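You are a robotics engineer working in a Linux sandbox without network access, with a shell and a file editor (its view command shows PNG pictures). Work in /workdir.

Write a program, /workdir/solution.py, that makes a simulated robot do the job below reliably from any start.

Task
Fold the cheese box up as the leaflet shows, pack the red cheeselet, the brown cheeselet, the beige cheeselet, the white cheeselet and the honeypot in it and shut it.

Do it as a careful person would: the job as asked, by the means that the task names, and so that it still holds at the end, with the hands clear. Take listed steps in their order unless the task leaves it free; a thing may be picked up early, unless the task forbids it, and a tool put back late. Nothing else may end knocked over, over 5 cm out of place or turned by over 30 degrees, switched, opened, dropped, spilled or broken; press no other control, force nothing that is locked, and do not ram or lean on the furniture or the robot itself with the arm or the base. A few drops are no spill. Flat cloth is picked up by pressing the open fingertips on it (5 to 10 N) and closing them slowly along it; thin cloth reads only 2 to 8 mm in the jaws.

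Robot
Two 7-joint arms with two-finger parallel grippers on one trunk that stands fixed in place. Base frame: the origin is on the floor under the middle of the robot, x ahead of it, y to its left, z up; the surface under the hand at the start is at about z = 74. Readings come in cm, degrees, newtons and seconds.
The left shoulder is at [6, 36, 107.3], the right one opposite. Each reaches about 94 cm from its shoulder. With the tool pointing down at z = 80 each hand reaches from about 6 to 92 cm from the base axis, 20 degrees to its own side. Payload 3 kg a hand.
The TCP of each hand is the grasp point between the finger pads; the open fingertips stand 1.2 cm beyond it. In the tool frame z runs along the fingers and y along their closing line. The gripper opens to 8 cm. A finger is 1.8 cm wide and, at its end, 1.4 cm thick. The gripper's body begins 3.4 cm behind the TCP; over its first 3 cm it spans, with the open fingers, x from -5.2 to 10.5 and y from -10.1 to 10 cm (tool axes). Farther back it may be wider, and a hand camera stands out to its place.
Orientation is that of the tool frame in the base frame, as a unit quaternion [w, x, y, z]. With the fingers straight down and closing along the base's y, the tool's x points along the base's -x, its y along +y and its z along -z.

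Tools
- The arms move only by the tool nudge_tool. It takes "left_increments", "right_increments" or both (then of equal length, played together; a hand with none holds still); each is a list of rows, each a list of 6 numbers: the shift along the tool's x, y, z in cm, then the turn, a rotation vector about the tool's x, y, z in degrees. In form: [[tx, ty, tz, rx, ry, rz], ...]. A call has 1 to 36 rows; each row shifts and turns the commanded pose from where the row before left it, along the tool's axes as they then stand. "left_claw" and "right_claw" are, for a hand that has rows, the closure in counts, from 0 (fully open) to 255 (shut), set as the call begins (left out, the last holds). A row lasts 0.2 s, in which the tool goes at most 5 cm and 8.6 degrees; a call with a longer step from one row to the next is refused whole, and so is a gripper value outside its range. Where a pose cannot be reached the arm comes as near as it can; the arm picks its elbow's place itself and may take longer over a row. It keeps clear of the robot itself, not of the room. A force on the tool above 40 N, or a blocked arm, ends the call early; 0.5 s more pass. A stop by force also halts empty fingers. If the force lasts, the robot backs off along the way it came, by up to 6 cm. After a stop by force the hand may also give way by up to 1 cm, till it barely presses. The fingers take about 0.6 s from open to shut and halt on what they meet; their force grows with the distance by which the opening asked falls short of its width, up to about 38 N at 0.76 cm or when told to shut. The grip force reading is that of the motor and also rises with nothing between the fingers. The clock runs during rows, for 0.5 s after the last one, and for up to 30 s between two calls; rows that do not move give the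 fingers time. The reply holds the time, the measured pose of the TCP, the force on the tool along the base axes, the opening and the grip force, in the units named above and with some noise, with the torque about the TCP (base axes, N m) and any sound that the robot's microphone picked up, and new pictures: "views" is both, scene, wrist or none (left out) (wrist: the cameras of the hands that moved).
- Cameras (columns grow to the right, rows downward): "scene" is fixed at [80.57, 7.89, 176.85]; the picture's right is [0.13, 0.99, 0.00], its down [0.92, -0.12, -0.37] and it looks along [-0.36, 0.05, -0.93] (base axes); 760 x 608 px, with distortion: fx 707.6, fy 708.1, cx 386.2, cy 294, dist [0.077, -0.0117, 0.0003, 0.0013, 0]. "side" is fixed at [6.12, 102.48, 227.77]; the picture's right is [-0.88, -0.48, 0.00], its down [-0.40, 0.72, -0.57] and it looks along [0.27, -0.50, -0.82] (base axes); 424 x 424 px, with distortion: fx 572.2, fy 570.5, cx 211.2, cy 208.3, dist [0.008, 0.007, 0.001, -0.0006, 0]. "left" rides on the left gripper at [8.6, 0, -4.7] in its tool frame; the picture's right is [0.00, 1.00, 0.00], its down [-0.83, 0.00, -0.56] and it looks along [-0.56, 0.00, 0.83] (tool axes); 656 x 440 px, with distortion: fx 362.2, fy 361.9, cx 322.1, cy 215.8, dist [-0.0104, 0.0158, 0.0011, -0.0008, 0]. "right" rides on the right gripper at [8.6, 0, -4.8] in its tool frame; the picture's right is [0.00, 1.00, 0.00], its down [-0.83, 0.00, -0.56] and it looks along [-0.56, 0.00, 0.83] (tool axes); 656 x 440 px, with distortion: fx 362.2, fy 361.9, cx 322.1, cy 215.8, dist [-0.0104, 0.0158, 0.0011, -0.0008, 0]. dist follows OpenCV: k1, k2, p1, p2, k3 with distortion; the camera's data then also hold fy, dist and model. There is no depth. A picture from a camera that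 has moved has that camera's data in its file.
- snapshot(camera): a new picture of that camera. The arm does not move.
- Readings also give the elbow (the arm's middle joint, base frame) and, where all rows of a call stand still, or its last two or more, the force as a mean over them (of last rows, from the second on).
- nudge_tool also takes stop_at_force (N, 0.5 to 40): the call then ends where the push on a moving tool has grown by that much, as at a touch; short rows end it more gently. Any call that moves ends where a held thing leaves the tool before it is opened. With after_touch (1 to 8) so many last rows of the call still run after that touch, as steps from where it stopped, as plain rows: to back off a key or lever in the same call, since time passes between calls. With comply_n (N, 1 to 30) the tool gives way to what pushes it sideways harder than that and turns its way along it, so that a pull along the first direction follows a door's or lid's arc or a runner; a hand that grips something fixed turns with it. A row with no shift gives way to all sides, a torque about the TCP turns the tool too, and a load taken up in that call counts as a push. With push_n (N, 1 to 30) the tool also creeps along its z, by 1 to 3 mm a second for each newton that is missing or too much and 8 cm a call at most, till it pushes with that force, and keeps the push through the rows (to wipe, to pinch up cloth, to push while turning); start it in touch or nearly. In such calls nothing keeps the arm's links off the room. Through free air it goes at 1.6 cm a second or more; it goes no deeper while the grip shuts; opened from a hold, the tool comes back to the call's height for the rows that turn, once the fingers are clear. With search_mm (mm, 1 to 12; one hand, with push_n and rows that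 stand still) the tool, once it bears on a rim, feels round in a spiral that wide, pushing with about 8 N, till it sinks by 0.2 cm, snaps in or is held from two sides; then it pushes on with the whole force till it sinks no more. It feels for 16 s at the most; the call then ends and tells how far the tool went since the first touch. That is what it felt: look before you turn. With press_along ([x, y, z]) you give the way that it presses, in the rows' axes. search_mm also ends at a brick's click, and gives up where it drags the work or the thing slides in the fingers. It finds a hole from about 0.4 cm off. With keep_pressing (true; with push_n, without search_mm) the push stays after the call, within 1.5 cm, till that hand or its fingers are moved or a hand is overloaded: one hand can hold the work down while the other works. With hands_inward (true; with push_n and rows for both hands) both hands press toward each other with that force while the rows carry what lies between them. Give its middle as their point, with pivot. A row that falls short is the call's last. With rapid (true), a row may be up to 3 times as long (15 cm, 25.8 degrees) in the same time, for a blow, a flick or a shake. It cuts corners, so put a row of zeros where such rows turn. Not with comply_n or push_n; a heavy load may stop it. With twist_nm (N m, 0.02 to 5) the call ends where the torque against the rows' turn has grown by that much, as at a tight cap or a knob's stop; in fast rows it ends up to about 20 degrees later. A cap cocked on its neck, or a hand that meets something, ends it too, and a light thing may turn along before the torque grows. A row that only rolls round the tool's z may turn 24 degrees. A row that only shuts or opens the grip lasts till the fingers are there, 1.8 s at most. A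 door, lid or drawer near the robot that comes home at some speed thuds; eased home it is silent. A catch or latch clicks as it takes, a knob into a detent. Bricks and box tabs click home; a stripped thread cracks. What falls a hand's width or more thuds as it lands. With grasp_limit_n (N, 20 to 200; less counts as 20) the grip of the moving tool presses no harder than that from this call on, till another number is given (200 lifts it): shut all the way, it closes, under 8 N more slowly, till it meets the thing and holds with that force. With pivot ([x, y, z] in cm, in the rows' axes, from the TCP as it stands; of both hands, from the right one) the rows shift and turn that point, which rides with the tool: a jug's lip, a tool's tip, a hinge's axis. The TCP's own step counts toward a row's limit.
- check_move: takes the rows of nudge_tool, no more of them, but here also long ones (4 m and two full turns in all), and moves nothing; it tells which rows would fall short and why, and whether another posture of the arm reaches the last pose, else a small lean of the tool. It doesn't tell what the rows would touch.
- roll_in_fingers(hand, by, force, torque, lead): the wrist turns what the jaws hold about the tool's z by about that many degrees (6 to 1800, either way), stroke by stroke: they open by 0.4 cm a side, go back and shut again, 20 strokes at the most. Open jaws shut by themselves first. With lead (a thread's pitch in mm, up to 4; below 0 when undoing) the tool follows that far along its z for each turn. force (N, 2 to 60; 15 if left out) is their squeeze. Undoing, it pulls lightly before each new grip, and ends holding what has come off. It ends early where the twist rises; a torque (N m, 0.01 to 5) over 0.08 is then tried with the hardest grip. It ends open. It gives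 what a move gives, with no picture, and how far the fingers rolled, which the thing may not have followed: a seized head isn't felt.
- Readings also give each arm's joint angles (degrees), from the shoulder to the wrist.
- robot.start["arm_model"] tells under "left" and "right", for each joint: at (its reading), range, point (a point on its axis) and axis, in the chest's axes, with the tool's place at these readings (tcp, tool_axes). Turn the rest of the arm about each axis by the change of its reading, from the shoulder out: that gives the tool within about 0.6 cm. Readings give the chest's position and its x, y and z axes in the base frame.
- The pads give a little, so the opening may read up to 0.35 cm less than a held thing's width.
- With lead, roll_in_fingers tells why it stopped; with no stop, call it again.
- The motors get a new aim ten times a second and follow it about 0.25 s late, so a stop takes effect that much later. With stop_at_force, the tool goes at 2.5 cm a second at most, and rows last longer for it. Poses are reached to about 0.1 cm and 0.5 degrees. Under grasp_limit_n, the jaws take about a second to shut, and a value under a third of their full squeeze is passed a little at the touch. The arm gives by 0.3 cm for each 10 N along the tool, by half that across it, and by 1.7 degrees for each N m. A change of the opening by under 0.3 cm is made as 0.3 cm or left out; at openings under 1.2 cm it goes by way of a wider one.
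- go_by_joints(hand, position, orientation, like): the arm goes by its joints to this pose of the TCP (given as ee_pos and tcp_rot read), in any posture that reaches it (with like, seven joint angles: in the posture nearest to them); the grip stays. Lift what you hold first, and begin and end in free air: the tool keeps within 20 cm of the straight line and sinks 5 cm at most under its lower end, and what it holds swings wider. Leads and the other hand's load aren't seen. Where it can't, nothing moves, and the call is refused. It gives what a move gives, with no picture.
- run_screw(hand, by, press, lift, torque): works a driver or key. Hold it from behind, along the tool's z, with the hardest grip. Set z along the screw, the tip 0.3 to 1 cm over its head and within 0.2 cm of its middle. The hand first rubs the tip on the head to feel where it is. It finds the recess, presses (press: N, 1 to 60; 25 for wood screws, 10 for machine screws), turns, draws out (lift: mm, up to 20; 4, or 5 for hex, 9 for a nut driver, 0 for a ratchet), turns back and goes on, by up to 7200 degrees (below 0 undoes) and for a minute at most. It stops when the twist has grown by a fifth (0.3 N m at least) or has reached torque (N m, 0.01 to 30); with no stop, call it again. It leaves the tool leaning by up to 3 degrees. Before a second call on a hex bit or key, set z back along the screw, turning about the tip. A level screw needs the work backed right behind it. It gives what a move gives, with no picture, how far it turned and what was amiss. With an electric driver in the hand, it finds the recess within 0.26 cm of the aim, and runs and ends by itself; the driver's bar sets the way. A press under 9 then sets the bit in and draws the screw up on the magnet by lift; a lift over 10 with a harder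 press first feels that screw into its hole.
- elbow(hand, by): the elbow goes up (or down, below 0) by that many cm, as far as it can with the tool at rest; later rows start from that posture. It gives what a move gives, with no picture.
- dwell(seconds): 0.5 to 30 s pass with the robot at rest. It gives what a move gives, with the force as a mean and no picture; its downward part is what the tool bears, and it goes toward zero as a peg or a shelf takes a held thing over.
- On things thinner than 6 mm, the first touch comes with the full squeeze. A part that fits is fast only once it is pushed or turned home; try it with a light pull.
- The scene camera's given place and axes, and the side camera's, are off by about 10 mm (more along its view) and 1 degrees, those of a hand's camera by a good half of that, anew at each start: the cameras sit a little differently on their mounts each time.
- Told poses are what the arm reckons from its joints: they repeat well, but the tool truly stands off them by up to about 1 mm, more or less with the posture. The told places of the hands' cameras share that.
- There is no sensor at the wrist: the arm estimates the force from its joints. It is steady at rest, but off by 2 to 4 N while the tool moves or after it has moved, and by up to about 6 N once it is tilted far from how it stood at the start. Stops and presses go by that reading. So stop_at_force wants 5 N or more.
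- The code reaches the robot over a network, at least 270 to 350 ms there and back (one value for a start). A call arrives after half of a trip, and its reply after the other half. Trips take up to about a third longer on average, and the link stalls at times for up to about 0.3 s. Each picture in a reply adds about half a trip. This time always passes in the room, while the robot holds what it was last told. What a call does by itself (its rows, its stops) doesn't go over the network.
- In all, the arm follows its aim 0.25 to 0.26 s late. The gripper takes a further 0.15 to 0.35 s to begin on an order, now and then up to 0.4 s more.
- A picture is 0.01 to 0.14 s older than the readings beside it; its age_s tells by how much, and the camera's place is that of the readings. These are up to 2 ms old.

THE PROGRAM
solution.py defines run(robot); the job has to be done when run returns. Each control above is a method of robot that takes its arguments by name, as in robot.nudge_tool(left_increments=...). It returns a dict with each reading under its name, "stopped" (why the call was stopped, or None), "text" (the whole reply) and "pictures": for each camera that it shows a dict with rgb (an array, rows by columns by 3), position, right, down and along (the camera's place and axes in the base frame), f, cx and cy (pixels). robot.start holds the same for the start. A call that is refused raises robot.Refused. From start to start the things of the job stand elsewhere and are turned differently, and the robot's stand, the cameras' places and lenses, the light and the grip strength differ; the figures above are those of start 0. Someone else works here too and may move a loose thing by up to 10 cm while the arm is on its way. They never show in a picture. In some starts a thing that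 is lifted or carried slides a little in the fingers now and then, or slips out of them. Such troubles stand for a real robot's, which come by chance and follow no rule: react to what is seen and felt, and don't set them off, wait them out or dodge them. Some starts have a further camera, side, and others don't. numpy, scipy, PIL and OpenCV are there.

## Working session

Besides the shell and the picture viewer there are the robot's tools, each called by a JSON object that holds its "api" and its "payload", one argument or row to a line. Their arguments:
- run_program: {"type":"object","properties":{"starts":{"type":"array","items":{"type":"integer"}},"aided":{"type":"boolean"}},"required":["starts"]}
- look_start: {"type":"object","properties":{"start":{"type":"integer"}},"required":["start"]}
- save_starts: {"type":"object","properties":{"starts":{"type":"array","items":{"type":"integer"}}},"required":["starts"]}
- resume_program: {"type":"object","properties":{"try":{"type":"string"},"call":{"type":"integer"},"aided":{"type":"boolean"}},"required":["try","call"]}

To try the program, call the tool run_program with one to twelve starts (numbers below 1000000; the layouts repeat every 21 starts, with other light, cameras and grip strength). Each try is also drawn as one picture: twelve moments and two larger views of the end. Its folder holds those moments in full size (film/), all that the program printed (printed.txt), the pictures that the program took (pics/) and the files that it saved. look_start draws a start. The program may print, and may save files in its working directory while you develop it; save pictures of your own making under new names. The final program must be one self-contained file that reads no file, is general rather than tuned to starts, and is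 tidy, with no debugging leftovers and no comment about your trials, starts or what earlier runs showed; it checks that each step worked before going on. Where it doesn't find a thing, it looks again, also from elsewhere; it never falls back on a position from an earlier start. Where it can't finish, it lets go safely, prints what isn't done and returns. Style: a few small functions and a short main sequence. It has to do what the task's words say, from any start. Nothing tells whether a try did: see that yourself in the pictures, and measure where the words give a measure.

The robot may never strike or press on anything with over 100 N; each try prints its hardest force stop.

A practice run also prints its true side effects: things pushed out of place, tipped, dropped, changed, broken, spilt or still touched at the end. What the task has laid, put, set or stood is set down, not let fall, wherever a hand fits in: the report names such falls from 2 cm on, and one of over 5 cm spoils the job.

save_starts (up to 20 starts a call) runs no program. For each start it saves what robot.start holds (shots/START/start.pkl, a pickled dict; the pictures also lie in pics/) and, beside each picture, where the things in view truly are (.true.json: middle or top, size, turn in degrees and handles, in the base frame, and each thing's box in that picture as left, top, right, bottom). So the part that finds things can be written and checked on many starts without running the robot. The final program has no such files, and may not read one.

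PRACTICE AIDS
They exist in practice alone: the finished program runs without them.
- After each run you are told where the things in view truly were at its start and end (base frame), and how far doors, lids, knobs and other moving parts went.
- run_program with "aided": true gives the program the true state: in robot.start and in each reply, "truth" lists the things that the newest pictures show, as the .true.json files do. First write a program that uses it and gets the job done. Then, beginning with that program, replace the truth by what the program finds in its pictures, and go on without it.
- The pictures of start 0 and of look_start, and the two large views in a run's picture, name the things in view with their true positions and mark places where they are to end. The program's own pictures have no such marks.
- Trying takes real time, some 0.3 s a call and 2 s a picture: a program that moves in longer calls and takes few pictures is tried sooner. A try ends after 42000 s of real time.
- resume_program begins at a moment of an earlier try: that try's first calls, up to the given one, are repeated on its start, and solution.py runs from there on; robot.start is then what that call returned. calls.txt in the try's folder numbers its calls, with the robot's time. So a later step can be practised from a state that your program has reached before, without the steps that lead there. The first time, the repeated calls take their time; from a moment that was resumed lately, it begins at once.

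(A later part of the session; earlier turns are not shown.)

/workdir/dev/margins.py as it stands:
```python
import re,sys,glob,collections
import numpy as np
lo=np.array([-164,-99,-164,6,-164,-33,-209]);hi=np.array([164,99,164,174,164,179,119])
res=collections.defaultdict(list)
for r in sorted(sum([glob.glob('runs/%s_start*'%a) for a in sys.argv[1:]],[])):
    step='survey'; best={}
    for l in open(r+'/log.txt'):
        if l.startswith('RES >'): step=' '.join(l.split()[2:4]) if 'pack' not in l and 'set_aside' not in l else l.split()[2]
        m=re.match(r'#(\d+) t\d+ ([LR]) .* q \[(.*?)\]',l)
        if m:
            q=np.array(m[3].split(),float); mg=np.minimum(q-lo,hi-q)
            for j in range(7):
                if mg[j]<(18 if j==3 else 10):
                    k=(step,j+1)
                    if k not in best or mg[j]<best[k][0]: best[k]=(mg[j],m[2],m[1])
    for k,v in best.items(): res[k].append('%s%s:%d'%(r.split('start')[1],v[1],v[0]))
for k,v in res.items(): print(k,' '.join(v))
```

{"api": "run_program", "payload": {
  "starts": [105,117,89,97,99,87,100,93],
  "aided": true
}}

```text
start 105: the program ran to its end; ended at 2010 s after 769 calls; force stops 0; side effects: none; picture: runs/102_start105/film.png
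truly, at the start (base frame, cm): cheese box middle [51.2, 13.1, 74.1], turned 37.0 degrees; red cheeselet middle [65.5, 31.3, 75.2], turned 130.0 degrees; cheese box inside top [51.1, 13.2, 74.3], turned 37.0 degrees; brown cheeselet middle [47.5, 51.7, 75.2], turned -116.0 degrees; beige cheeselet middle [68.5, 39.9, 75.2], turned 14.0 degrees; white cheeselet middle [49.5, -19.7, 75.2], turned 89.0 degrees; honeypot middle [64.0, -20.4, 75.5], turned 170.0 degrees; cheese box right lid wing middle [45.5, 37.6, 74.1], turned to 0.0 degrees (shut 90.0, open 0.0); cheese box right back ear middle [53.1, 29.0, 74.1], turned to 0.0 degrees (shut 90.0, open 0.0); cheese box lid middle [37.6, 31.3, 74.1], turned to 0.0 degrees (shut 90.0, open 0.0); cheese box lid flap middle [31.2, 39.8, 74.1], turned to 0.0 degrees (shut 90.0, open 0.0); cheese box left front ear middle [49.3, -3.0, 74.1], turned to -0.0 degrees (shut 90.0, open 0.0); cheese box left side middle [42.3, 6.4, 74.1], turned to 0.0 degrees (shut 90.0, open 0.0); cheese box back wall middle [44.2, 22.4, 74.1], turned to -0.0 degrees (shut 90.0, open 0.0); cheese box front wall middle [58.2, 3.8, 74.1], turned to -0.0 degrees (shut 90.0, open 0.0); cheese box wall top middle [59.8, 1.5, 74.1], turned to -0.0 degrees (shut 90.0, open 0.0)
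truly, at the end (base frame, cm): cheese box middle [47.1, -4.1, 74.1], turned 0.0 degrees; red cheeselet middle [51.1, -8.1, 75.5], turned -124.0 degrees; cheese box inside top [47.1, -3.9, 74.3], turned 0.0 degrees; brown cheeselet middle [43.1, -8.3, 75.5], turned -161.0 degrees; beige cheeselet middle [51.0, -0.3, 75.5], turned -31.0 degrees; white cheeselet middle [43.2, -0.2, 75.5], turned 133.0 degrees; honeypot middle [47.1, -4.4, 75.8], turned -130.0 degrees; cheese box wall top middle [47.1, -12.9, 79.1], turned to 89.2 degrees (shut 90.0, open 0.0); cheese box front wall middle [47.1, -13.3, 76.6], turned to 89.4 degrees (shut 90.0, open 0.0); cheese box inner wall middle [47.1, -12.6, 76.6], turned to 90.0 degrees (shut 90.0, open 0.0); cheese box left front ear middle [41.3, -12.9, 76.6], turned to 89.6 degrees (shut 90.0, open 0.0); cheese box right front ear middle [52.8, -12.9, 76.6], turned to 89.6 degrees (shut 90.0, open 0.0); cheese box lid flap middle [47.1, -12.1, 76.4], turned to 85.1 degrees (shut 90.0, open 0.0); cheese box lid middle [47.1, -3.4, 78.7], turned to 94.6 degrees (shut 90.0, open 0.0); cheese box back wall middle [47.1, 5.2, 76.6], turned to 87.5 degrees (shut 90.0, open 0.0); cheese box left back ear middle [41.2, 4.8, 76.6], turned to 89.4 degrees (shut 90.0, open 0.0)
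truly, parts that move: cheese box right lid wing turns from 90 (shut) to 0 (open) degrees: 0 at the start, -0.1 to 155.4 on the way, 90.5 at the end; cheese box right back ear turns from 90 (shut) to 0 (open) degrees: 0 at the start, -29.1 to 164.4 on the way, 89.5 at the end; cheese box lid turns from 90 (shut) to 0 (open) degrees: 0 at the start, -2.7 to 94.6 on the way, 94.6 at the end; cheese box lid flap turns from 90 (shut) to 0 (open) degrees: 0 at the start, 0 to 101.1 on the way, 85.1 at the end; cheese box left front ear turns from 90 (shut) to 0 (open) degrees: -0 at the start, -35.1 to 163.6 on the way, 89.6 at the end; cheese box left side turns from 90 (shut) to 0 (open) degrees: 0 at the start, 0 to 149.9 on the way, 89.6 at the end; cheese box back wall turns from 90 (shut) to 0 (open) degrees: -0 at the start, -4.9 to 90.7 on the way, 87.5 at the end; cheese box front wall turns from 90 (shut) to 0 (open) degrees: -0 at the start, -1.2 to 90.9 on the way, 89.4 at the end
The box is folded, packed and shut.

start 117: the program ran to its end; ended at 2051 s after 781 calls; force stops 0; side effects: none; picture: runs/102_start117/film.png
truly, at the start (base frame, cm): cheese box middle [64.5, 24.9, 74.1], turned 96.0 degrees; red cheeselet middle [52.5, 48.1, 75.2], turned -140.0 degrees; cheese box inside top [64.4, 24.8, 74.3], turned 96.0 degrees; brown cheeselet middle [68.9, 60.3, 75.2], turned 61.0 degrees; beige cheeselet middle [68.2, 46.1, 75.2], turned 70.0 degrees; white cheeselet middle [75.3, -17.7, 75.2], turned 48.0 degrees; honeypot middle [37.3, -9.9, 75.5], turned 127.0 degrees; cheese box left lid wing middle [42.6, 12.4, 74.1], turned to 0.0 degrees (shut 90.0, open 0.0); cheese box left back ear middle [54.1, 12.6,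 74.1], turned to 0.0 degrees (shut 90.0, open 0.0); cheese box right back ear middle [51.9, 34.7, 74.1], turned to 0.0 degrees (shut 90.0, open 0.0); cheese box right lid wing middle [40.6, 32.6, 74.1], turned to 0.0 degrees (shut 90.0, open 0.0); cheese box left side middle [65.7, 13.8, 74.1], turned to 0.0 degrees (shut 90.0, open 0.0); cheese box right side middle [63.4, 35.9, 74.1], turned to 0.0 degrees (shut 90.0, open 0.0); cheese box lid middle [41.9, 22.5, 74.1], turned to 0.0 degrees (shut 90.0, open 0.0); cheese box back wall middle [53.0, 23.7, 74.1], turned to -0.0 degrees (shut 90.0, open 0.0); cheese box lid flap middle [31.3, 21.5, 74.1], turned to 0.0 degrees (shut 90.0, open 0.0)
truly, at the end (base frame, cm): cheese box middle [51.9, 3.5, 74.1], turned -180.0 degrees; red cheeselet middle [56.0, 7.5, 75.5], turned 179.0 degrees; cheese box inside top [51.9, 3.3, 74.3], turned -180.0 degrees; brown cheeselet middle [48.2, 7.2, 75.5], turned 108.0 degrees; beige cheeselet middle [55.8, -0.5, 75.5], turned 115.0 degrees; white cheeselet middle [47.9, -0.2, 75.5], turned 58.0 degrees; honeypot middle [51.7, 3.6, 75.8], turned 127.0 degrees; cheese box wall top middle [51.9, 12.4, 79.1], turned to 86.9 degrees (shut 90.0, open 0.0); cheese box front wall middle [51.9, 12.7, 76.6], turned to 89.4 degrees (shut 90.0, open 0.0); cheese box inner wall middle [51.9, 12.0, 76.7], turned to 92.3 degrees (shut 90.0, open 0.0); cheese box left front ear middle [57.7, 12.4, 76.6], turned to 89.6 degrees (shut 90.0, open 0.0); cheese box right front ear middle [46.2, 12.3, 76.6], turned to 89.6 degrees (shut 90.0, open 0.0); cheese box lid flap middle [51.9, 11.5, 76.4], turned to 85.1 degrees (shut 90.0, open 0.0); cheese box back wall middle [52.0, -5.8, 76.6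], turned to 87.6 degrees (shut 90.0, open 0.0); cheese box lid middle [51.9, 2.8, 78.7], turned to 94.6 degrees (shut 90.0, open 0.0); cheese box right back ear middle [46.1, -5.4, 76.6], turned to 89.5 degrees (shut 90.0, open 0.0)
truly, parts that move: cheese box left lid wing turns from 90 (shut) to 0 (open) degrees: 0 at the start, -0.1 to 155.6 on the way, 90.6 at the end; cheese box left back ear turns from 90 (shut) to 0 (open) degrees: 0 at the start, -27.8 to 163.1 on the way, 89.6 at the end; cheese box right back ear turns from 90 (shut) to 0 (open) degrees: 0 at the start, -27.8 to 166.5 on the way, 89.5 at the end; cheese box right lid wing turns from 90 (shut) to 0 (open) degrees: 0 at the start, -0.2 to 155.6 on the way, 90.8 at the end; cheese box left side turns from 90 (shut) to 0 (open) degrees: 0 at the start, 0 to 148 on the way, 89.6 at the end; cheese box right side turns from 90 (shut) to 0 (open) degrees: 0 at the start, 0 to 147.6 on the way, 89.6 at the end; cheese box lid turns from 90 (shut) to 0 (open) degrees: 0 at the start, -2.6 to 94.6 on the way, 94.6 at the end; cheese box back wall turns from 90 (shut) to 0 (open) degrees: -0 at the start, -4.5 to 90.6 on the way, 87.6 at the end
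To fold the panel ('wing', -1): the tray slipped out.
The box is folded, packed and shut.

start 89: the program ran to its end; ended at 1957 s after 778 calls; force stops 0; side effects: none; picture: runs/102_start89/film.png
truly, at the start (base frame, cm): cheese box middle [63.0, -3.7, 74.1], turned -179.0 degrees; red cheeselet middle [56.8, 29.2, 75.2], turned -138.0 degrees; cheese box inside top [63.0, -3.8, 74.3], turned -179.0 degrees; brown cheeselet middle [33.9, 11.8, 75.2], turned 2.0 degrees; beige cheeselet middle [65.9, 27.2, 75.2], turned -57.0 degrees; white cheeselet middle [49.4, -39.4, 75.2], turned -7.0 degrees; honeypot middle [36.3, -44.1, 75.5], turned 122.0 degrees; cheese box right lid wing middle [53.4, -26.9, 74.1], turned to 0.0 degrees (shut 90.0, open 0.0); cheese box right back ear middle [52.2, -15.5, 74.1], turned to 0.0 degrees (shut 90.0, open 0.0); cheese box lid middle [63.5, -26.4, 74.1], turned to 0.0 degrees (shut 90.0, open 0.0); cheese box lid flap middle [63.7, -37.0, 74.1], turned to 0.0 degrees (shut 90.0, open 0.0); cheese box inner wall middle [62.7, 13.5, 74.1], turned to 0.0 degrees (shut 90.0, open 0.0); cheese box wall top middle [62.7, 10.8, 74.1], turned to -0.0 degrees (shut 90.0, open 0.0); cheese box back wall middle [63.3, -15.3, 74.1], turned to -0.0 degrees (shut 90.0, open 0.0); cheese box front wall middle [62.8, 8.0, 74.1], turned to -0.0 degrees (shut 90.0, open 0.0); cheese box left front ear middle [73.9, 8.3, 74.1], turned to -0.0 degrees (shut 90.0, open 0.0)
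truly, at the end (base frame, cm): cheese box middle [51.9, 3.8, 74.1], turned 180.0 degrees; red cheeselet middle [56.0, 7.8, 75.5], turned 180.0 degrees; cheese box inside top [51.9, 3.6, 74.3], turned 180.0 degrees; brown cheeselet middle [48.1, 7.8, 75.5], turned 46.0 degrees; beige cheeselet middle [55.9, -0.2, 75.5], turned -13.0 degrees; white cheeselet middle [48.3, 0.1, 75.4], turned -53.0 degrees; honeypot middle [52.2, 3.9, 75.8], turned 123.0 degrees; cheese box wall top middle [51.9, 12.6, 79.1], turned to 87.1 degrees (shut 90.0, open 0.0); cheese box front wall middle [51.9, 13.0, 76.6], turned to 89.4 degrees (shut 90.0, open 0.0); cheese box inner wall middle [51.9, 12.3, 76.7], turned to 92.1 degrees (shut 90.0, open 0.0); cheese box right front ear middle [46.2, 12.7, 76.6], turned to 89.6 degrees (shut 90.0, open 0.0); cheese box left front ear middle [57.7, 12.6, 76.6], turned to 89.6 degrees (shut 90.0, open 0.0); cheese box lid flap middle [51.9, 11.8, 76.4], turned to 85.1 degrees (shut 90.0, open 0.0); cheese box back wall middle [51.8, -5.5, 76.6], turned to 87.6 degrees (shut 90.0, open 0.0); cheese box lid middle [51.9, 3.1, 78.7], turned to 94.6 degrees (shut 90.0, open 0.0); cheese box left back ear middle [57.7, -5.1, 76.6], turned to 89.5 degrees (shut 90.0, open 0.0)
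truly, parts that move: cheese box right lid wing turns from 90 (shut) to 0 (open) degrees: 0 at the start, 0 to 158.1 on the way, 92.3 at the end; cheese box right back ear turns from 90 (shut) to 0 (open) degrees: 0 at the start, -27.8 to 164.9 on the way, 89.5 at the end; cheese box lid turns from 90 (shut) to 0 (open) degrees: 0 at the start, -2.8 to 94.6 on the way, 94.6 at the end; cheese box lid flap turns from 90 (shut) to 0 (open) degrees: 0 at the start, 0 to 99.9 on the way, 85.1 at the end; cheese box inner wall turns from 90 (shut) to 0 (open) degrees: 0 at the start, 0 to 107 on the way, 92.1 at the end; cheese box wall top turns from 90 (shut) to 0 (open) degrees: -0 at the start, -0.1 to 98.8 on the way, 87.1 at the end; cheese box back wall turns from 90 (shut) to 0 (open) degrees: -0 at the start, -3.7 to 90.7 on the way, 87.6 at the end; cheese box front wall turns from 90 (shut) to 0 (open) degrees: -0 at the start, -0.8 to 90.9 on the way, 89.4 at the end
The box is folded, packed and shut.

start 97: the program ran to its end; ended at 2071 s after 803 calls; force stops 1, the hardest at 40 N; side effects: none; picture: runs/102_start97/film.png
truly, at the start (base frame, cm): cheese box middle [48.6, -4.4, 74.1], turned -64.0 degrees; red cheeselet middle [69.5, 42.9, 75.2], turned 68.0 degrees; cheese box inside top [48.7, -4.3, 74.3], turned -64.0 degrees; brown cheeselet middle [46.4, 24.9, 75.2], turned -76.0 degrees; beige cheeselet middle [70.0, 27.8, 75.2], turned 50.0 degrees; white cheeselet middle [69.4, -42.9, 75.2], turned 75.0 degrees; honeypot middle [54.1, -28.6, 75.5], turned -167.0 degrees; cheese box left back ear middle [54.2, 10.6, 74.1], turned to 0.0 degrees (shut 90.0, open 0.0); cheese box right side middle [53.4,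 -14.4, 74.1], turned to 0.0 degrees (shut 90.0, open 0.0); cheese box left lid wing middle [65.0, 14.7, 74.1], turned to 0.0 degrees (shut 90.0, open 0.0); cheese box left side middle [43.8, 5.6, 74.1], turned to 0.0 degrees (shut 90.0, open 0.0); cheese box right back ear middle [63.8, -9.4, 74.1], turned to 0.0 degrees (shut 90.0, open 0.0); cheese box right front ear middle [42.8, -19.5, 74.1], turned to -0.0 degrees (shut 90.0, open 0.0); cheese box back wall middle [59.1, 0.6, 74.1], turned to -0.0 degrees (shut 90.0, open 0.0); cheese box lid middle [69.1, 5.5, 74.1], turned to 0.0 degrees (shut 90.0, open 0.0); cheese box left front ear middle [33.2, 0.5, 74.1], turned to -0.0 degrees (shut 90.0, open 0.0)
truly, at the end (base frame, cm): cheese box middle [52.0, -4.4, 74.1], turned 1.0 degrees; red cheeselet middle [55.9, -8.2, 75.5], turned 114.0 degrees; cheese box inside top [52.0, -4.2, 74.3], turned 1.0 degrees; brown cheeselet middle [48.1, -8.4, 75.5], turned -121.0 degrees; beige cheeselet middle [55.8, -0.3, 75.5], turned 5.0 degrees; white cheeselet middle [48.1, -0.5, 75.5], turned 121.0 degrees; honeypot middle [52.1, -4.7, 75.8], turned -169.0 degrees; cheese box wall top middle [52.1, -13.2, 79.1], turned to 87.5 degrees (shut 90.0, open 0.0); cheese box front wall middle [52.1, -13.5, 76.6], turned to 89.4 degrees (shut 90.0, open 0.0); cheese box inner wall middle [52.1, -12.8, 76.7], turned to 91.7 degrees (shut 90.0, open 0.0); cheese box left front ear middle [46.4, -13.3, 76.6], turned to 89.6 degrees (shut 90.0, open 0.0); cheese box right front ear middle [57.9, -13.1, 76.6], turned to 89.6 degrees (shut 90.0, open 0.0); cheese box lid flap middle [52.1, -12.4, 76.4], turned to 85.1 degrees (shut 90.0, open 0.0); cheese box lid middle [52.0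, -3.6, 78.7], turned to 94.6 degrees (shut 90.0, open 0.0); cheese box back wall middle [51.9, 4.9, 76.6], turned to 87.5 degrees (shut 90.0, open 0.0); cheese box right back ear middle [57.8, 4.6, 76.6], turned to 89.6 degrees (shut 90.0, open 0.0)
truly, parts that move: cheese box left back ear turns from 90 (shut) to 0 (open) degrees: 0 at the start, -29.4 to 168.1 on the way, 89.6 at the end; cheese box right side turns from 90 (shut) to 0 (open) degrees: 0 at the start, 0 to 146.8 on the way, 89.1 at the end; cheese box left lid wing turns from 90 (shut) to 0 (open) degrees: 0 at the start, -0.1 to 147.3 on the way, 87.9 at the end; cheese box left side turns from 90 (shut) to 0 (open) degrees: 0 at the start, 0 to 148.4 on the way, 89.6 at the end; cheese box right back ear turns from 90 (shut) to 0 (open) degrees: 0 at the start, -25.8 to 162.6 on the way, 89.6 at the end; cheese box right front ear turns from 90 (shut) to 0 (open) degrees: -0 at the start, -25.3 to 158.3 on the way, 89.6 at the end; cheese box back wall turns from 90 (shut) to 0 (open) degrees: -0 at the start, -5 to 90.6 on the way, 87.5 at the end; cheese box lid turns from 90 (shut) to 0 (open) degrees: 0 at the start, -2.3 to 94.6 on the way, 94.6 at the end
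The box is folded, packed and shut.

start 99: the program ran to its end; ended at 1796 s after 699 calls; force stops 0; side effects: none; picture: runs/102_start99/film.png
truly, at the start (base frame, cm): cheese box middle [51.5, 5.8, 74.1], turned 3.0 degrees; red cheeselet middle [44.6, 47.6, 75.2], turned 106.0 degrees; cheese box inside top [51.5, 6.0, 74.3], turned 3.0 degrees; brown cheeselet middle [63.6, 48.2, 75.2], turned 24.0 degrees; beige cheeselet middle [75.3, 31.6, 75.2], turned 150.0 degrees; white cheeselet middle [60.9, -23.9, 75.2], turned -144.0 degrees; honeypot middle [79.2, -22.6, 75.5], turned 165.0 degrees; cheese box inner wall middle [52.2, -11.3, 74.1], turned to 0.0 degrees (shut 90.0, open 0.0); cheese box wall top middle [52.1, -8.6, 74.1], turned to -0.0 degrees (shut 90.0, open 0.0); cheese box front wall middle [52.0, -5.8, 74.1], turned to -0.0 degrees (shut 90.0, open 0.0); cheese box right front ear middle [63.1, -5.4, 74.1], turned to -0.0 degrees (shut 90.0, open 0.0); cheese box left front ear middle [40.9, -6.4, 74.1], turned to -0.0 degrees (shut 90.0, open 0.0); cheese box lid middle [50.5, 28.5, 74.1], turned to 0.0 degrees (shut 90.0, open 0.0); cheese box lid flap middle [50.0, 39.1, 74.1], turned to 0.0 degrees (shut 90.0, open 0.0); cheese box left lid wing middle [40.4, 28.4, 74.1], turned to 0.0 degrees (shut 90.0, open 0.0); cheese box right lid wing middle [60.6, 29.3, 74.1], turned to 0.0 degrees (shut 90.0, open 0.0)
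truly, at the end (base frame, cm): cheese box middle [52.0, -3.4, 74.1], turned -1.0 degrees; red cheeselet middle [56.1, -7.5, 75.5], turned 150.0 degrees; cheese box inside top [52.0, -3.3, 74.3], turned -1.0 degrees; brown cheeselet middle [48.1, -7.5, 75.5], turned -20.0 degrees; beige cheeselet middle [55.8, 0.3, 75.5], turned 105.0 degrees; white cheeselet middle [48.3, 0.5, 75.5], turned -100.0 degrees; honeypot middle [52.0, -3.8, 75.8], turned 165.0 degrees; cheese box wall top middle [51.9, -12.3, 79.1], turned to 88.8 degrees (shut 90.0, open 0.0); cheese box front wall middle [51.9, -12.6, 76.6], turned to 89.4 degrees (shut 90.0, open 0.0); cheese box inner wall middle [51.9, -11.9, 76.7], turned to 90.4 degrees (shut 90.0, open 0.0); cheese box right front ear middle [57.7, -12.3, 76.6], turned to 89.6 degrees (shut 90.0, open 0.0); cheese box left front ear middle [46.2, -12.2, 76.6], turned to 89.6 degrees (shut 90.0, open 0.0); cheese box lid flap middle [51.9, -11.5, 76.4], turned to 85.1 degrees (shut 90.0, open 0.0); cheese box back wall middle [52.1, 5.8, 76.6], turned to 87.5 degrees (shut 90.0, open 0.0); cheese box left back ear middle [46.2, 5.5, 76.6], turned to 89.4 degrees (shut 90.0, open 0.0); cheese box lid middle [52.0, -2.7, 78.7], turned to 94.6 degrees (shut 90.0, open 0.0)
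truly, parts that move: cheese box inner wall turns from 90 (shut) to 0 (open) degrees: 0 at the start, 0 to 105.9 on the way, 90.4 at the end; cheese box wall top turns from 90 (shut) to 0 (open) degrees: -0 at the start, -0.1 to 98.4 on the way, 88.8 at the end; cheese box front wall turns from 90 (shut) to 0 (open) degrees: -0 at the start, -0.7 to 91 on the way, 89.4 at the end; cheese box right front ear turns from 90 (shut) to 0 (open) degrees: -0 at the start, -27.8 to 161.6 on the way, 89.6 at the end; cheese box left front ear turns from 90 (shut) to 0 (open) degrees: -0 at the start, -38.6 to 162.9 on the way, 89.6 at the end; cheese box lid turns from 90 (shut) to 0 (open) degrees: 0 at the start, -2.5 to 94.6 on the way, 94.6 at the end; cheese box lid flap turns from 90 (shut) to 0 (open) degrees: 0 at the start, 0 to 100.3 on the way, 85.1 at the end; cheese box left lid wing turns from 90 (shut) to 0 (open) degrees: 0 at the start, -0.2 to 156.5 on the way, 91.3 at the end
To push the blank to its place: the fingers missed the white cheeselet.
The box is folded, packed and shut.

start 87: the program ran to its end; ended at 1918 s after 761 calls; force stops 0; side effects: none; picture: runs/102_start87/film.png
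truly, at the start (base frame, cm): cheese box middle [58.7, 12.5, 74.1], turned 175.0 degrees; red cheeselet middle [39.2, 18.2, 75.2], turned -5.0 degrees; cheese box inside top [58.7, 12.3, 74.3], turned 175.0 degrees; brown cheeselet middle [65.8, 58.7, 75.2], turned 49.0 degrees; beige cheeselet middle [58.4, 37.9, 75.2], turned 162.0 degrees; white cheeselet middle [39.2, -28.0, 75.2], turned 84.0 degrees; honeypot middle [41.9, 2.6, 75.5], turned -119.0 degrees; cheese box right back ear middle [46.6, 2.0, 74.1], turned to 0.0 degrees (shut 90.0, open 0.0); cheese box right lid wing middle [46.6, -9.6, 74.1], turned to 0.0 degrees (shut 90.0, open 0.0); cheese box back wall middle [57.7, 0.9, 74.1], turned to -0.0 degrees (shut 90.0, open 0.0); cheese box lid middle [56.7, -10.2, 74.1], turned to 0.0 degrees (shut 90.0, open 0.0); cheese box right side middle [47.7, 13.5, 74.1], turned to 0.0 degrees (shut 90.0, open 0.0); cheese box left back ear middle [68.7, -0.1, 74.1], turned to 0.0 degrees (shut 90.0, open 0.0); cheese box lid flap middle [55.7, -20.8, 74.1], turned to 0.0 degrees (shut 90.0, open 0.0); cheese box left lid wing middle [66.7, -11.4, 74.1], turned to 0.0 degrees (shut 90.0, open 0.0); cheese box right front ear middle [48.7, 25.2, 74.1], turned to -0.0 degrees (shut 90.0, open 0.0)
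truly, at the end (base frame, cm): cheese box middle [52.0, 3.5, 74.1], turned 180.0 degrees; red cheeselet middle [55.6, 7.6, 75.5], turned -51.0 degrees; cheese box inside top [52.0, 3.3, 74.3], turned 180.0 degrees; brown cheeselet middle [48.5, 7.5, 75.5], turned 94.0 degrees; beige cheeselet middle [56.1, -0.4, 75.5], turned -154.0 degrees; white cheeselet middle [48.4, -0.7, 75.5], turned 17.0 degrees; honeypot middle [52.2, 4.1, 75.8], turned -115.0 degrees; cheese box wall top middle [52.0, 12.4, 79.1], turned to 86.7 degrees (shut 90.0, open 0.0); cheese box front wall middle [52.0, 12.7, 76.6], turned to 89.4 degrees (shut 90.0, open 0.0); cheese box inner wall middle [52.0, 12.0, 76.7], turned to 92.5 degrees (shut 90.0, open 0.0); cheese box left front ear middle [57.7, 12.3, 76.6], turned to 89.6 degrees (shut 90.0, open 0.0); cheese box right front ear middle [46.2, 12.3, 76.6], turned to 89.6 degrees (shut 90.0, open 0.0); cheese box lid flap middle [52.0, 11.5, 76.4], turned to 85.1 degrees (shut 90.0, open 0.0); cheese box back wall middle [52.0, -5.8, 76.6], turned to 87.6 degrees (shut 90.0, open 0.0); cheese box left back ear middle [57.9, -5.3, 76.6], turned to 89.5 degrees (shut 90.0, open 0.0); cheese box right back ear middle [46.1, -5.3, 76.6], turned to 89.5 degrees (shut 90.0, open 0.0)
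truly, parts that move: cheese box right back ear turns from 90 (shut) to 0 (open) degrees: 0 at the start, -27.8 to 165 on the way, 89.5 at the end; cheese box right lid wing turns from 90 (shut) to 0 (open) degrees: 0 at the start, -0.1 to 157.5 on the way, 91.9 at the end; cheese box back wall turns from 90 (shut) to 0 (open) degrees: -0 at the start, -5 to 90.7 on the way, 87.6 at the end; cheese box lid turns from 90 (shut) to 0 (open) degrees: 0 at the start, -2.6 to 94.6 on the way, 94.6 at the end; cheese box right side turns from 90 (shut) to 0 (open) degrees: 0 at the start, 0 to 147.6 on the way, 89.6 at the end; cheese box left back ear turns from 90 (shut) to 0 (open) degrees: 0 at the start, -18.1 to 164.3 on the way, 89.5 at the end; cheese box lid flap turns from 90 (shut) to 0 (open) degrees: 0 at the start, 0 to 94 on the way, 85.1 at the end; cheese box left lid wing turns from 90 (shut) to 0 (open) degrees: 0 at the start, -0.1 to 154.6 on the way, 90.2 at the end
The box is folded, packed and shut.

start 100: the program ran to its end; ended at 2081 s after 797 calls; force stops 0; side effects: none; picture: runs/102_start100/film.png
truly, at the start (base frame, cm): cheese box middle [57.7, -15.8, 74.1], turned -34.0 degrees; red cheeselet middle [54.2, 25.7, 75.2], turned 112.0 degrees; cheese box inside top [57.8, -15.7, 74.3], turned -34.0 degrees; brown cheeselet middle [66.4, 24.5, 75.2], turned 130.0 degrees; beige cheeselet middle [93.8, 25.4, 75.2], turned -10.0 degrees; white cheeselet middle [76.9, -35.9, 75.2], turned 149.0 degrees; honeypot middle [70.9, -47.1, 75.5], turned 106.0 degrees; cheese box right front ear middle [60.4, -31.7, 74.1], turned to -0.0 degrees (shut 90.0, open 0.0); cheese box wall top middle [49.7, -27.8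, 74.1], turned to -0.0 degrees (shut 90.0, open 0.0); cheese box inner wall middle [48.2, -30.1, 74.1], turned to 0.0 degrees (shut 90.0, open 0.0); cheese box front wall middle [51.2, -25.5, 74.1], turned to -0.0 degrees (shut 90.0, open 0.0); cheese box left lid wing middle [62.1, 9.0, 74.1], turned to 0.0 degrees (shut 90.0, open 0.0); cheese box right side middle [67.0, -22.0, 74.1], turned to 0.0 degrees (shut 90.0, open 0.0); cheese box lid flap middle [76.3, 11.9, 74.1], turned to 0.0 degrees (shut 90.0, open 0.0); cheese box lid middle [70.4, 3.1, 74.1], turned to 0.0 degrees (shut 90.0, open 0.0); cheese box left front ear middle [42.0, -19.4, 74.1], turned to -0.0 degrees (shut 90.0, open 0.0)
truly, at the end (base frame, cm): cheese box middle [52.8, -3.6, 74.1], turned 0.0 degrees; red cheeselet middle [56.7, -7.7, 75.5], turned 157.0 degrees; cheese box inside top [52.8, -3.5, 74.3], turned 0.0 degrees; brown cheeselet middle [48.7, -7.5, 75.5], turned 88.0 degrees; beige cheeselet middle [56.6, 0.3, 75.5], turned -58.0 degrees; white cheeselet middle [49.2, 0.3, 75.5], turned -142.0 degrees; honeypot middle [52.6, -4.1, 75.8], turned 105.0 degrees; cheese box wall top middle [52.7, -12.5, 79.1], turned to 87.5 degrees (shut 90.0, open 0.0); cheese box front wall middle [52.7, -12.8, 76.6], turned to 89.4 degrees (shut 90.0, open 0.0); cheese box inner wall middle [52.7, -12.1, 76.7], turned to 91.7 degrees (shut 90.0, open 0.0); cheese box left front ear middle [47.0, -12.4, 76.6], turned to 89.6 degrees (shut 90.0, open 0.0); cheese box lid flap middle [52.7, -11.7, 76.4], turned to 85.1 degrees (shut 90.0, open 0.0); cheese box back wall middle [52.9, 5.6, 76.6], turned to 87.5 degrees (shut 90.0, open 0.0); cheese box lid middle [52.8, -2.9, 78.7], turned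 to 94.6 degrees (shut 90.0, open 0.0); cheese box left back ear middle [47.0, 5.3, 76.6], turned to 89.5 degrees (shut 90.0, open 0.0); cheese box right back ear middle [58.8, 5.1, 76.6], turned to 89.5 degrees (shut 90.0, open 0.0)
truly, parts that move: cheese box right front ear turns from 90 (shut) to 0 (open) degrees: -0 at the start, -25.6 to 158.8 on the way, 89.6 at the end; cheese box wall top turns from 90 (shut) to 0 (open) degrees: -0 at the start, -0.1 to 98.8 on the way, 87.5 at the end; cheese box inner wall turns from 90 (shut) to 0 (open) degrees: 0 at the start, 0 to 106.5 on the way, 91.7 at the end; cheese box front wall turns from 90 (shut) to 0 (open) degrees: -0 at the start, -1.3 to 90.8 on the way, 89.4 at the end; cheese box left lid wing turns from 90 (shut) to 0 (open) degrees: 0 at the start, -0.5 to 155.3 on the way, 90.4 at the end; cheese box right side turns from 90 (shut) to 0 (open) degrees: 0 at the start, 0 to 146.9 on the way, 89.2 at the end; cheese box lid flap turns from 90 (shut) to 0 (open) degrees: 0 at the start, 0 to 97.9 on the way, 85.1 at the end; cheese box lid turns from 90 (shut) to 0 (open) degrees: 0 at the start, -2.3 to 94.6 on the way, 94.6 at the end
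To push the blank to its place: the left hand fell short (stopped in row 1 (left hand): the held thing left the tool; the commanded pose is now the measured one).
The box is folded, packed and shut.

start 93: the program ran to its end; ended at 2110 s after 833 calls; force stops 0; side effects: none; picture: runs/102_start93/film.png
truly, at the start (base frame, cm): cheese box middle [69.8, 7.5, 74.1], turned 177.0 degrees; red cheeselet middle [64.4, 46.1, 75.2], turned 86.0 degrees; cheese box inside top [69.8, 7.3, 74.3], turned 177.0 degrees; brown cheeselet middle [42.3, 34.5, 75.2], turned 144.0 degrees; beige cheeselet middle [39.8, 22.3, 75.2], turned 50.0 degrees; white cheeselet middle [43.8, -35.2, 75.2], turned -174.0 degrees; honeypot middle [59.9, -29.4, 75.5], turned 56.0 degrees; cheese box right lid wing middle [58.4, -14.9, 74.1], turned to 0.0 degrees (shut 90.0, open 0.0); cheese box right back ear middle [58.1, -3.4, 74.1], turned to 0.0 degrees (shut 90.0, open 0.0); cheese box lid middle [68.5, -15.2, 74.1], turned to 0.0 degrees (shut 90.0, open 0.0); cheese box right front ear middle [59.4, 19.9, 74.1], turned to -0.0 degrees (shut 90.0, open 0.0); cheese box back wall middle [69.1, -4.1, 74.1], turned to -0.0 degrees (shut 90.0, open 0.0); cheese box lid flap middle [67.9, -25.8, 74.1], turned to 0.0 degrees (shut 90.0, open 0.0); cheese box right side middle [58.7, 8.1, 74.1], turned to 0.0 degrees (shut 90.0, open 0.0); cheese box left lid wing middle [78.6, -16.1, 74.1], turned to 0.0 degrees (shut 90.0, open 0.0); cheese box wall top middle [70.6, 21.9, 74.1], turned to -0.0 degrees (shut 90.0, open 0.0)
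truly, at the end (base frame, cm): cheese box middle [52.1, 3.2, 74.1], turned -180.0 degrees; red cheeselet middle [56.0, 7.1, 75.5], turned 41.0 degrees; cheese box inside top [52.1, 3.1, 74.3], turned -180.0 degrees; brown cheeselet middle [48.2, 7.1, 75.5], turned -171.0 degrees; beige cheeselet middle [55.8, -0.7, 75.5], turned 95.0 degrees; white cheeselet middle [48.7, -0.7, 75.5], turned 142.0 degrees; honeypot middle [52.0, 3.2, 75.8], turned 16.0 degrees; cheese box wall top middle [52.1, 12.1, 79.0], turned to 90.6 degrees (shut 90.0, open 0.0); cheese box front wall middle [52.1, 12.4, 76.6], turned to 89.4 degrees (shut 90.0, open 0.0); cheese box inner wall middle [52.1, 11.7, 76.6], turned to 88.6 degrees (shut 90.0, open 0.0); cheese box left front ear middle [57.8, 12.1, 76.6], turned to 89.6 degrees (shut 90.0, open 0.0); cheese box right front ear middle [46.3, 12.1, 76.6], turned to 89.6 degrees (shut 90.0, open 0.0); cheese box lid flap middle [52.1, 11.3, 76.4], turned to 85.1 degrees (shut 90.0, open 0.0); cheese box back wall middle [52.1, -6.0, 76.6], turned to 87.6 degrees (shut 90.0, open 0.0); cheese box right back ear middle [46.2, -5.6, 76.6], turned to 89.5 degrees (shut 90.0, open 0.0); cheese box left back ear middle [58.0, -5.6, 76.6], turned to 89.5 degrees (shut 90.0, open 0.0)
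truly, parts that move: cheese box right lid wing turns from 90 (shut) to 0 (open) degrees: 0 at the start, -0.1 to 156.4 on the way, 91.3 at the end; cheese box right back ear turns from 90 (shut) to 0 (open) degrees: 0 at the start, -27.8 to 166 on the way, 89.5 at the end; cheese box lid turns from 90 (shut) to 0 (open) degrees: 0 at the start, -2.7 to 94.6 on the way, 94.6 at the end; cheese box right front ear turns from 90 (shut) to 0 (open) degrees: -0 at the start, -27.8 to 162 on the way, 89.6 at the end; cheese box back wall turns from 90 (shut) to 0 (open) degrees: -0 at the start, -4.1 to 90.7 on the way, 87.6 at the end; cheese box lid flap turns from 90 (shut) to 0 (open) degrees: 0 at the start, 0 to 101.4 on the way, 85.1 at the end; cheese box right side turns from 90 (shut) to 0 (open) degrees: 0 at the start, 0 to 147.8 on the way, 89.6 at the end; cheese box left lid wing turns from 90 (shut) to 0 (open) degrees: 0 at the start, -0.2 to 156.7 on the way, 91.5 at the end
To push the blank to its place: the fingers missed the honeypot.
The box is folded, packed and shut.
```

```bash
cd /workdir; rm -rf src_102; cp -r src src_102; python3 dev/margins.py 102; grep -c "RES > slide" runs/102_*/log.txt | tr '\n' ' '; grep -h "passed its limit" runs/102_*/log.txt | cut -c1-140; grep -h "out of reach" runs/102_*/log.txt | cut -c1-400; grep -h "quality\|CRASH" runs/102_*/log.txt | sort | uniq -c | sort -k4 | head -20; for s in 99 93; do grep -B12 "fingers missed" runs/102_start$s/log.txt | cut -c1-150 | tail -9; grep -A8 "fingers missed" runs/102_start$s/log.txt | grep look | cut -c1-150; done
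```

```text
('push_blank', 4) 100R:16 105L:13 117R:17 93R:14 97L:11
('start_wing -1', 3) 100L:7 105L:5 97L:4
('start_wing -1', 7) 100R:0 105R:0 117L:0 87L:1 89L:0 93L:0 97R:0 99R:1
('set_aside', 2) 100L:5
('start_side 1', 4) 105R:13 87L:14 89L:15 93L:15
('turn_ear -1', 4) 105R:12
('start_wing 1', 4) 105R:16
('start_wing 1', 3) 105R:6
('set_aside', 4) 117R:17 87L:16 89L:12 93L:14
('raise_back', 2) 87R:5 89R:5 93R:6
runs/102_start100/log.txt:2 runs/102_start105/log.txt:2 runs/102_start117/log.txt:3 runs/102_start87/log.txt:2 runs/102_start89/log.txt:2 runs/102_start93/log.txt:3 runs/102_start97/log.txt:2 runs/102_start99/log.txt:2 #555 t1413 R 34 tip [ 3.27 -8.83  6.13] err [ 8.32 -0.04 -6.33] r42.4 F [ 0.2 -1.6  1. ] g0.97/37 q [-20  41  44 116 -42  42  50] oF [-4.7 -
      1 RES quality 0.78
#9 t12 L 11 tip [51.93 32.96 30.02] err [-0.06 -0.04  0.02] r0.5 F [ 0.  -0.4  1.3] g8.00/0 q [ 19 -14 -15 136  -4  58 -83] oF [-1.3  2.  -0.8]  
#10 t16 R 11 tip [ 51.98 -33.04  30.02] err [-0.01 -0.03  0.02] r0.5 F [-1.4  1.4 -1.7] g8.00/0 q [ 29 -15 -24 136  -7  58 -81] oF [ 0.8 -0.3  1.6]  
RES > set_aside white cheeselet
#15 t42 R 4 tip [ 61.02 -23.43  21.92] err [ 0.11 -0.03 -0.08] r0.5 F [-2.7  0.2 -0.5] g8.00/0 q [-59  36  78 119 -42  60 -48] oF [ 0.5 -0.5  2. ]  
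#16 t44 R 3 tip [ 60.83 -23.41  12.05] err [-0.07  0.    0.05] r0.4 F [-2.4  0.8 -0.4] g8.00/0 q [-49  43  65 121 -52  51 -43] oF [-0.3  0.4  1.2]  
#18 t46 R 2 tip [ 60.64 -23.69   4.58] err [-0.05  0.05  0.08] r0.2 F [-1.   0.5  0.9] g8.00/0 q [-43  49  55 119 -60  46 -39] oF [1.  0.4 1.7]  
#19 t48 R 8 tip [ 60.69 -23.8    1.05] err [-0.   -0.05  0.05] r0.3 F [-1.   0.2 -0.5] g8.00/0 q [-40  53  51 118 -64  44 -38] oF [0.2 0.  1.7]  
#20 t52 R 1 tip [ 60.7  -23.82   1.05] err [ 0.01 -0.07  0.05] r0.3 F [-1.   0.2 -0.6] g0.00/23 q [-40  53  51 118 -64  44 -38] oF [0.3 0.  1.7]  
RES PRINT To push the blank to its place: the fingers missed the white cheeselet.
RES look #27 t60 [51.4  6.   2.4] err [-0.1  0.2 -0.6]   
#63 t134 L 3 tip [-19.14 -24.83  29.94] err [ 0.02 -0.2  -0.06] r0.3 F [-0.2  2.1 -0.2] g7.96/0 q [-113   27  121  135  -26   62  -66] oF [ 0.4 -0.3 -
RES look #65 t134 [ 69.7   7.3 176.7] err [-0.1 -0.2 -0.3]   
RES > set_aside honeypot
#66 t142 R 3 tip [-7.9  37.56 22.03] err [-0.03  0.02  0.03] r0.2 F [-0.1  0.2 -0.7] g8.00/0 q [-69  28  80 125 -35  55 -59] oF [-0.4  1.1  0.2]  
#67 t143 R 3 tip [-7.85 37.49 11.96] err [ 0.02 -0.05 -0.04] r0.2 F [ 1.2 -0.5  0.2] g8.00/0 q [-56  36  62 126 -46  46 -52] oF [-1.3  1.4 -0.6]  
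#69 t145 R 2 tip [-7.47 37.12  4.52] err [0.05 0.03 0.02] r0.3 F [0.4 0.9 0. ] g8.00/0 q [-46  43  51 123 -55  40 -47] oF [-0.   1.4 -0.4]  
#70 t148 R 8 tip [-7.41 37.02  1.04] err [ 0.1  -0.07  0.04] r0.4 F [ 0.8 -0.2  0.5] g8.00/0 q [-43  48  46 121 -60  38 -44] oF [0.5 1.7 0.1]  
#71 t152 R 1 tip [-7.4  37.05  1.04] err [ 0.12 -0.04  0.04] r0.4 F [ 1.  -0.2  0.4] g0.00/13 q [-43  48  46 121 -60  38 -44] oF [0.8 1.8 0.1]  
RES PRINT To push the blank to its place: the fingers missed the honeypot.
RES look #78 t160 [ 69.7   7.3 176.7] err [-0.1 -0.2 -0.3]   
```

View /workdir/runs/102_start105/film.png

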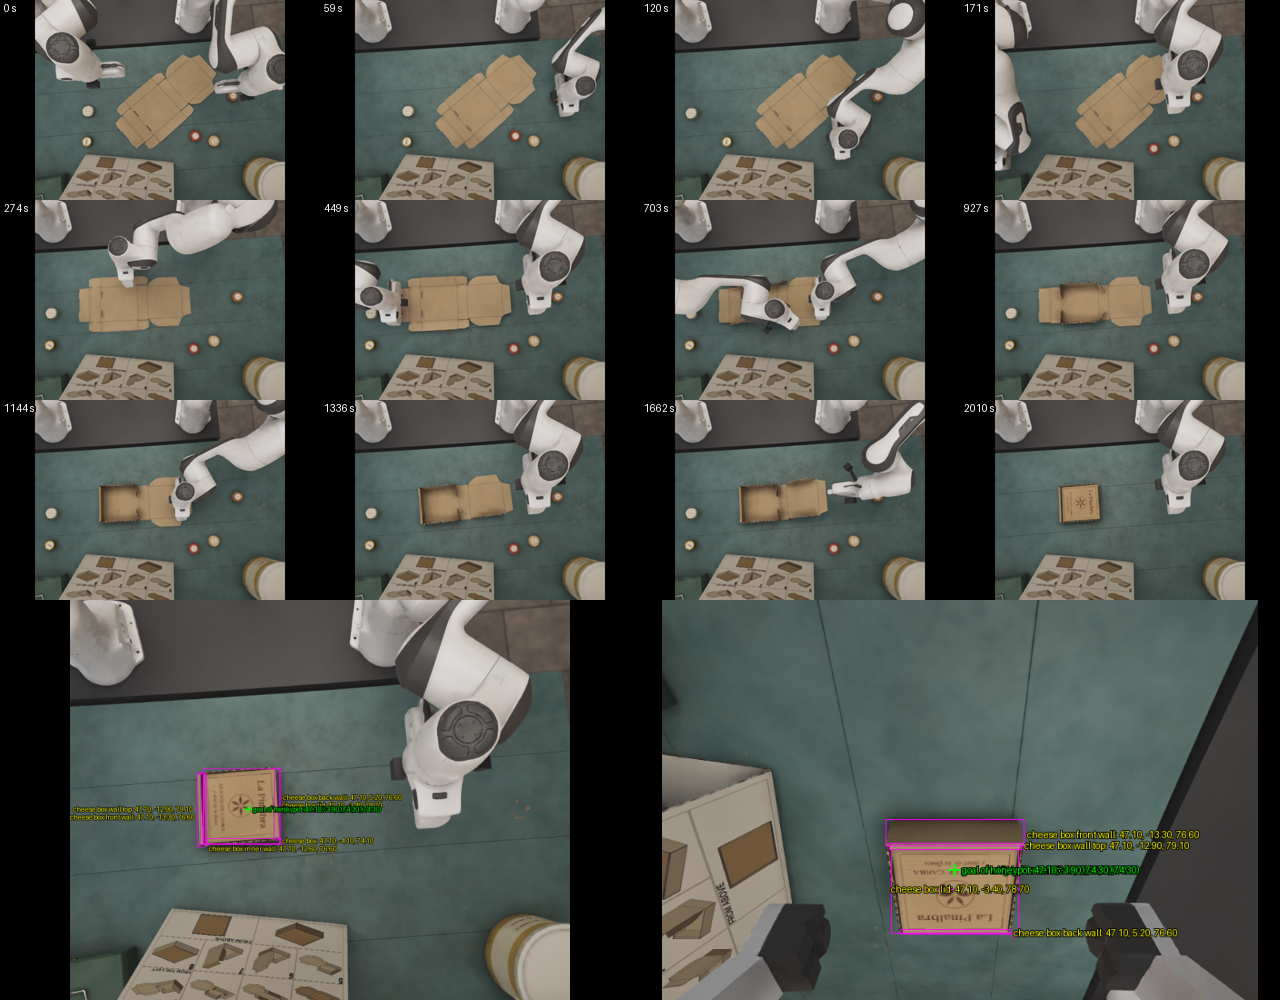

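```bash
cd /workdir && ls pics dev | head -120 | tr '\n' ' '
```

```text
(no output)
```

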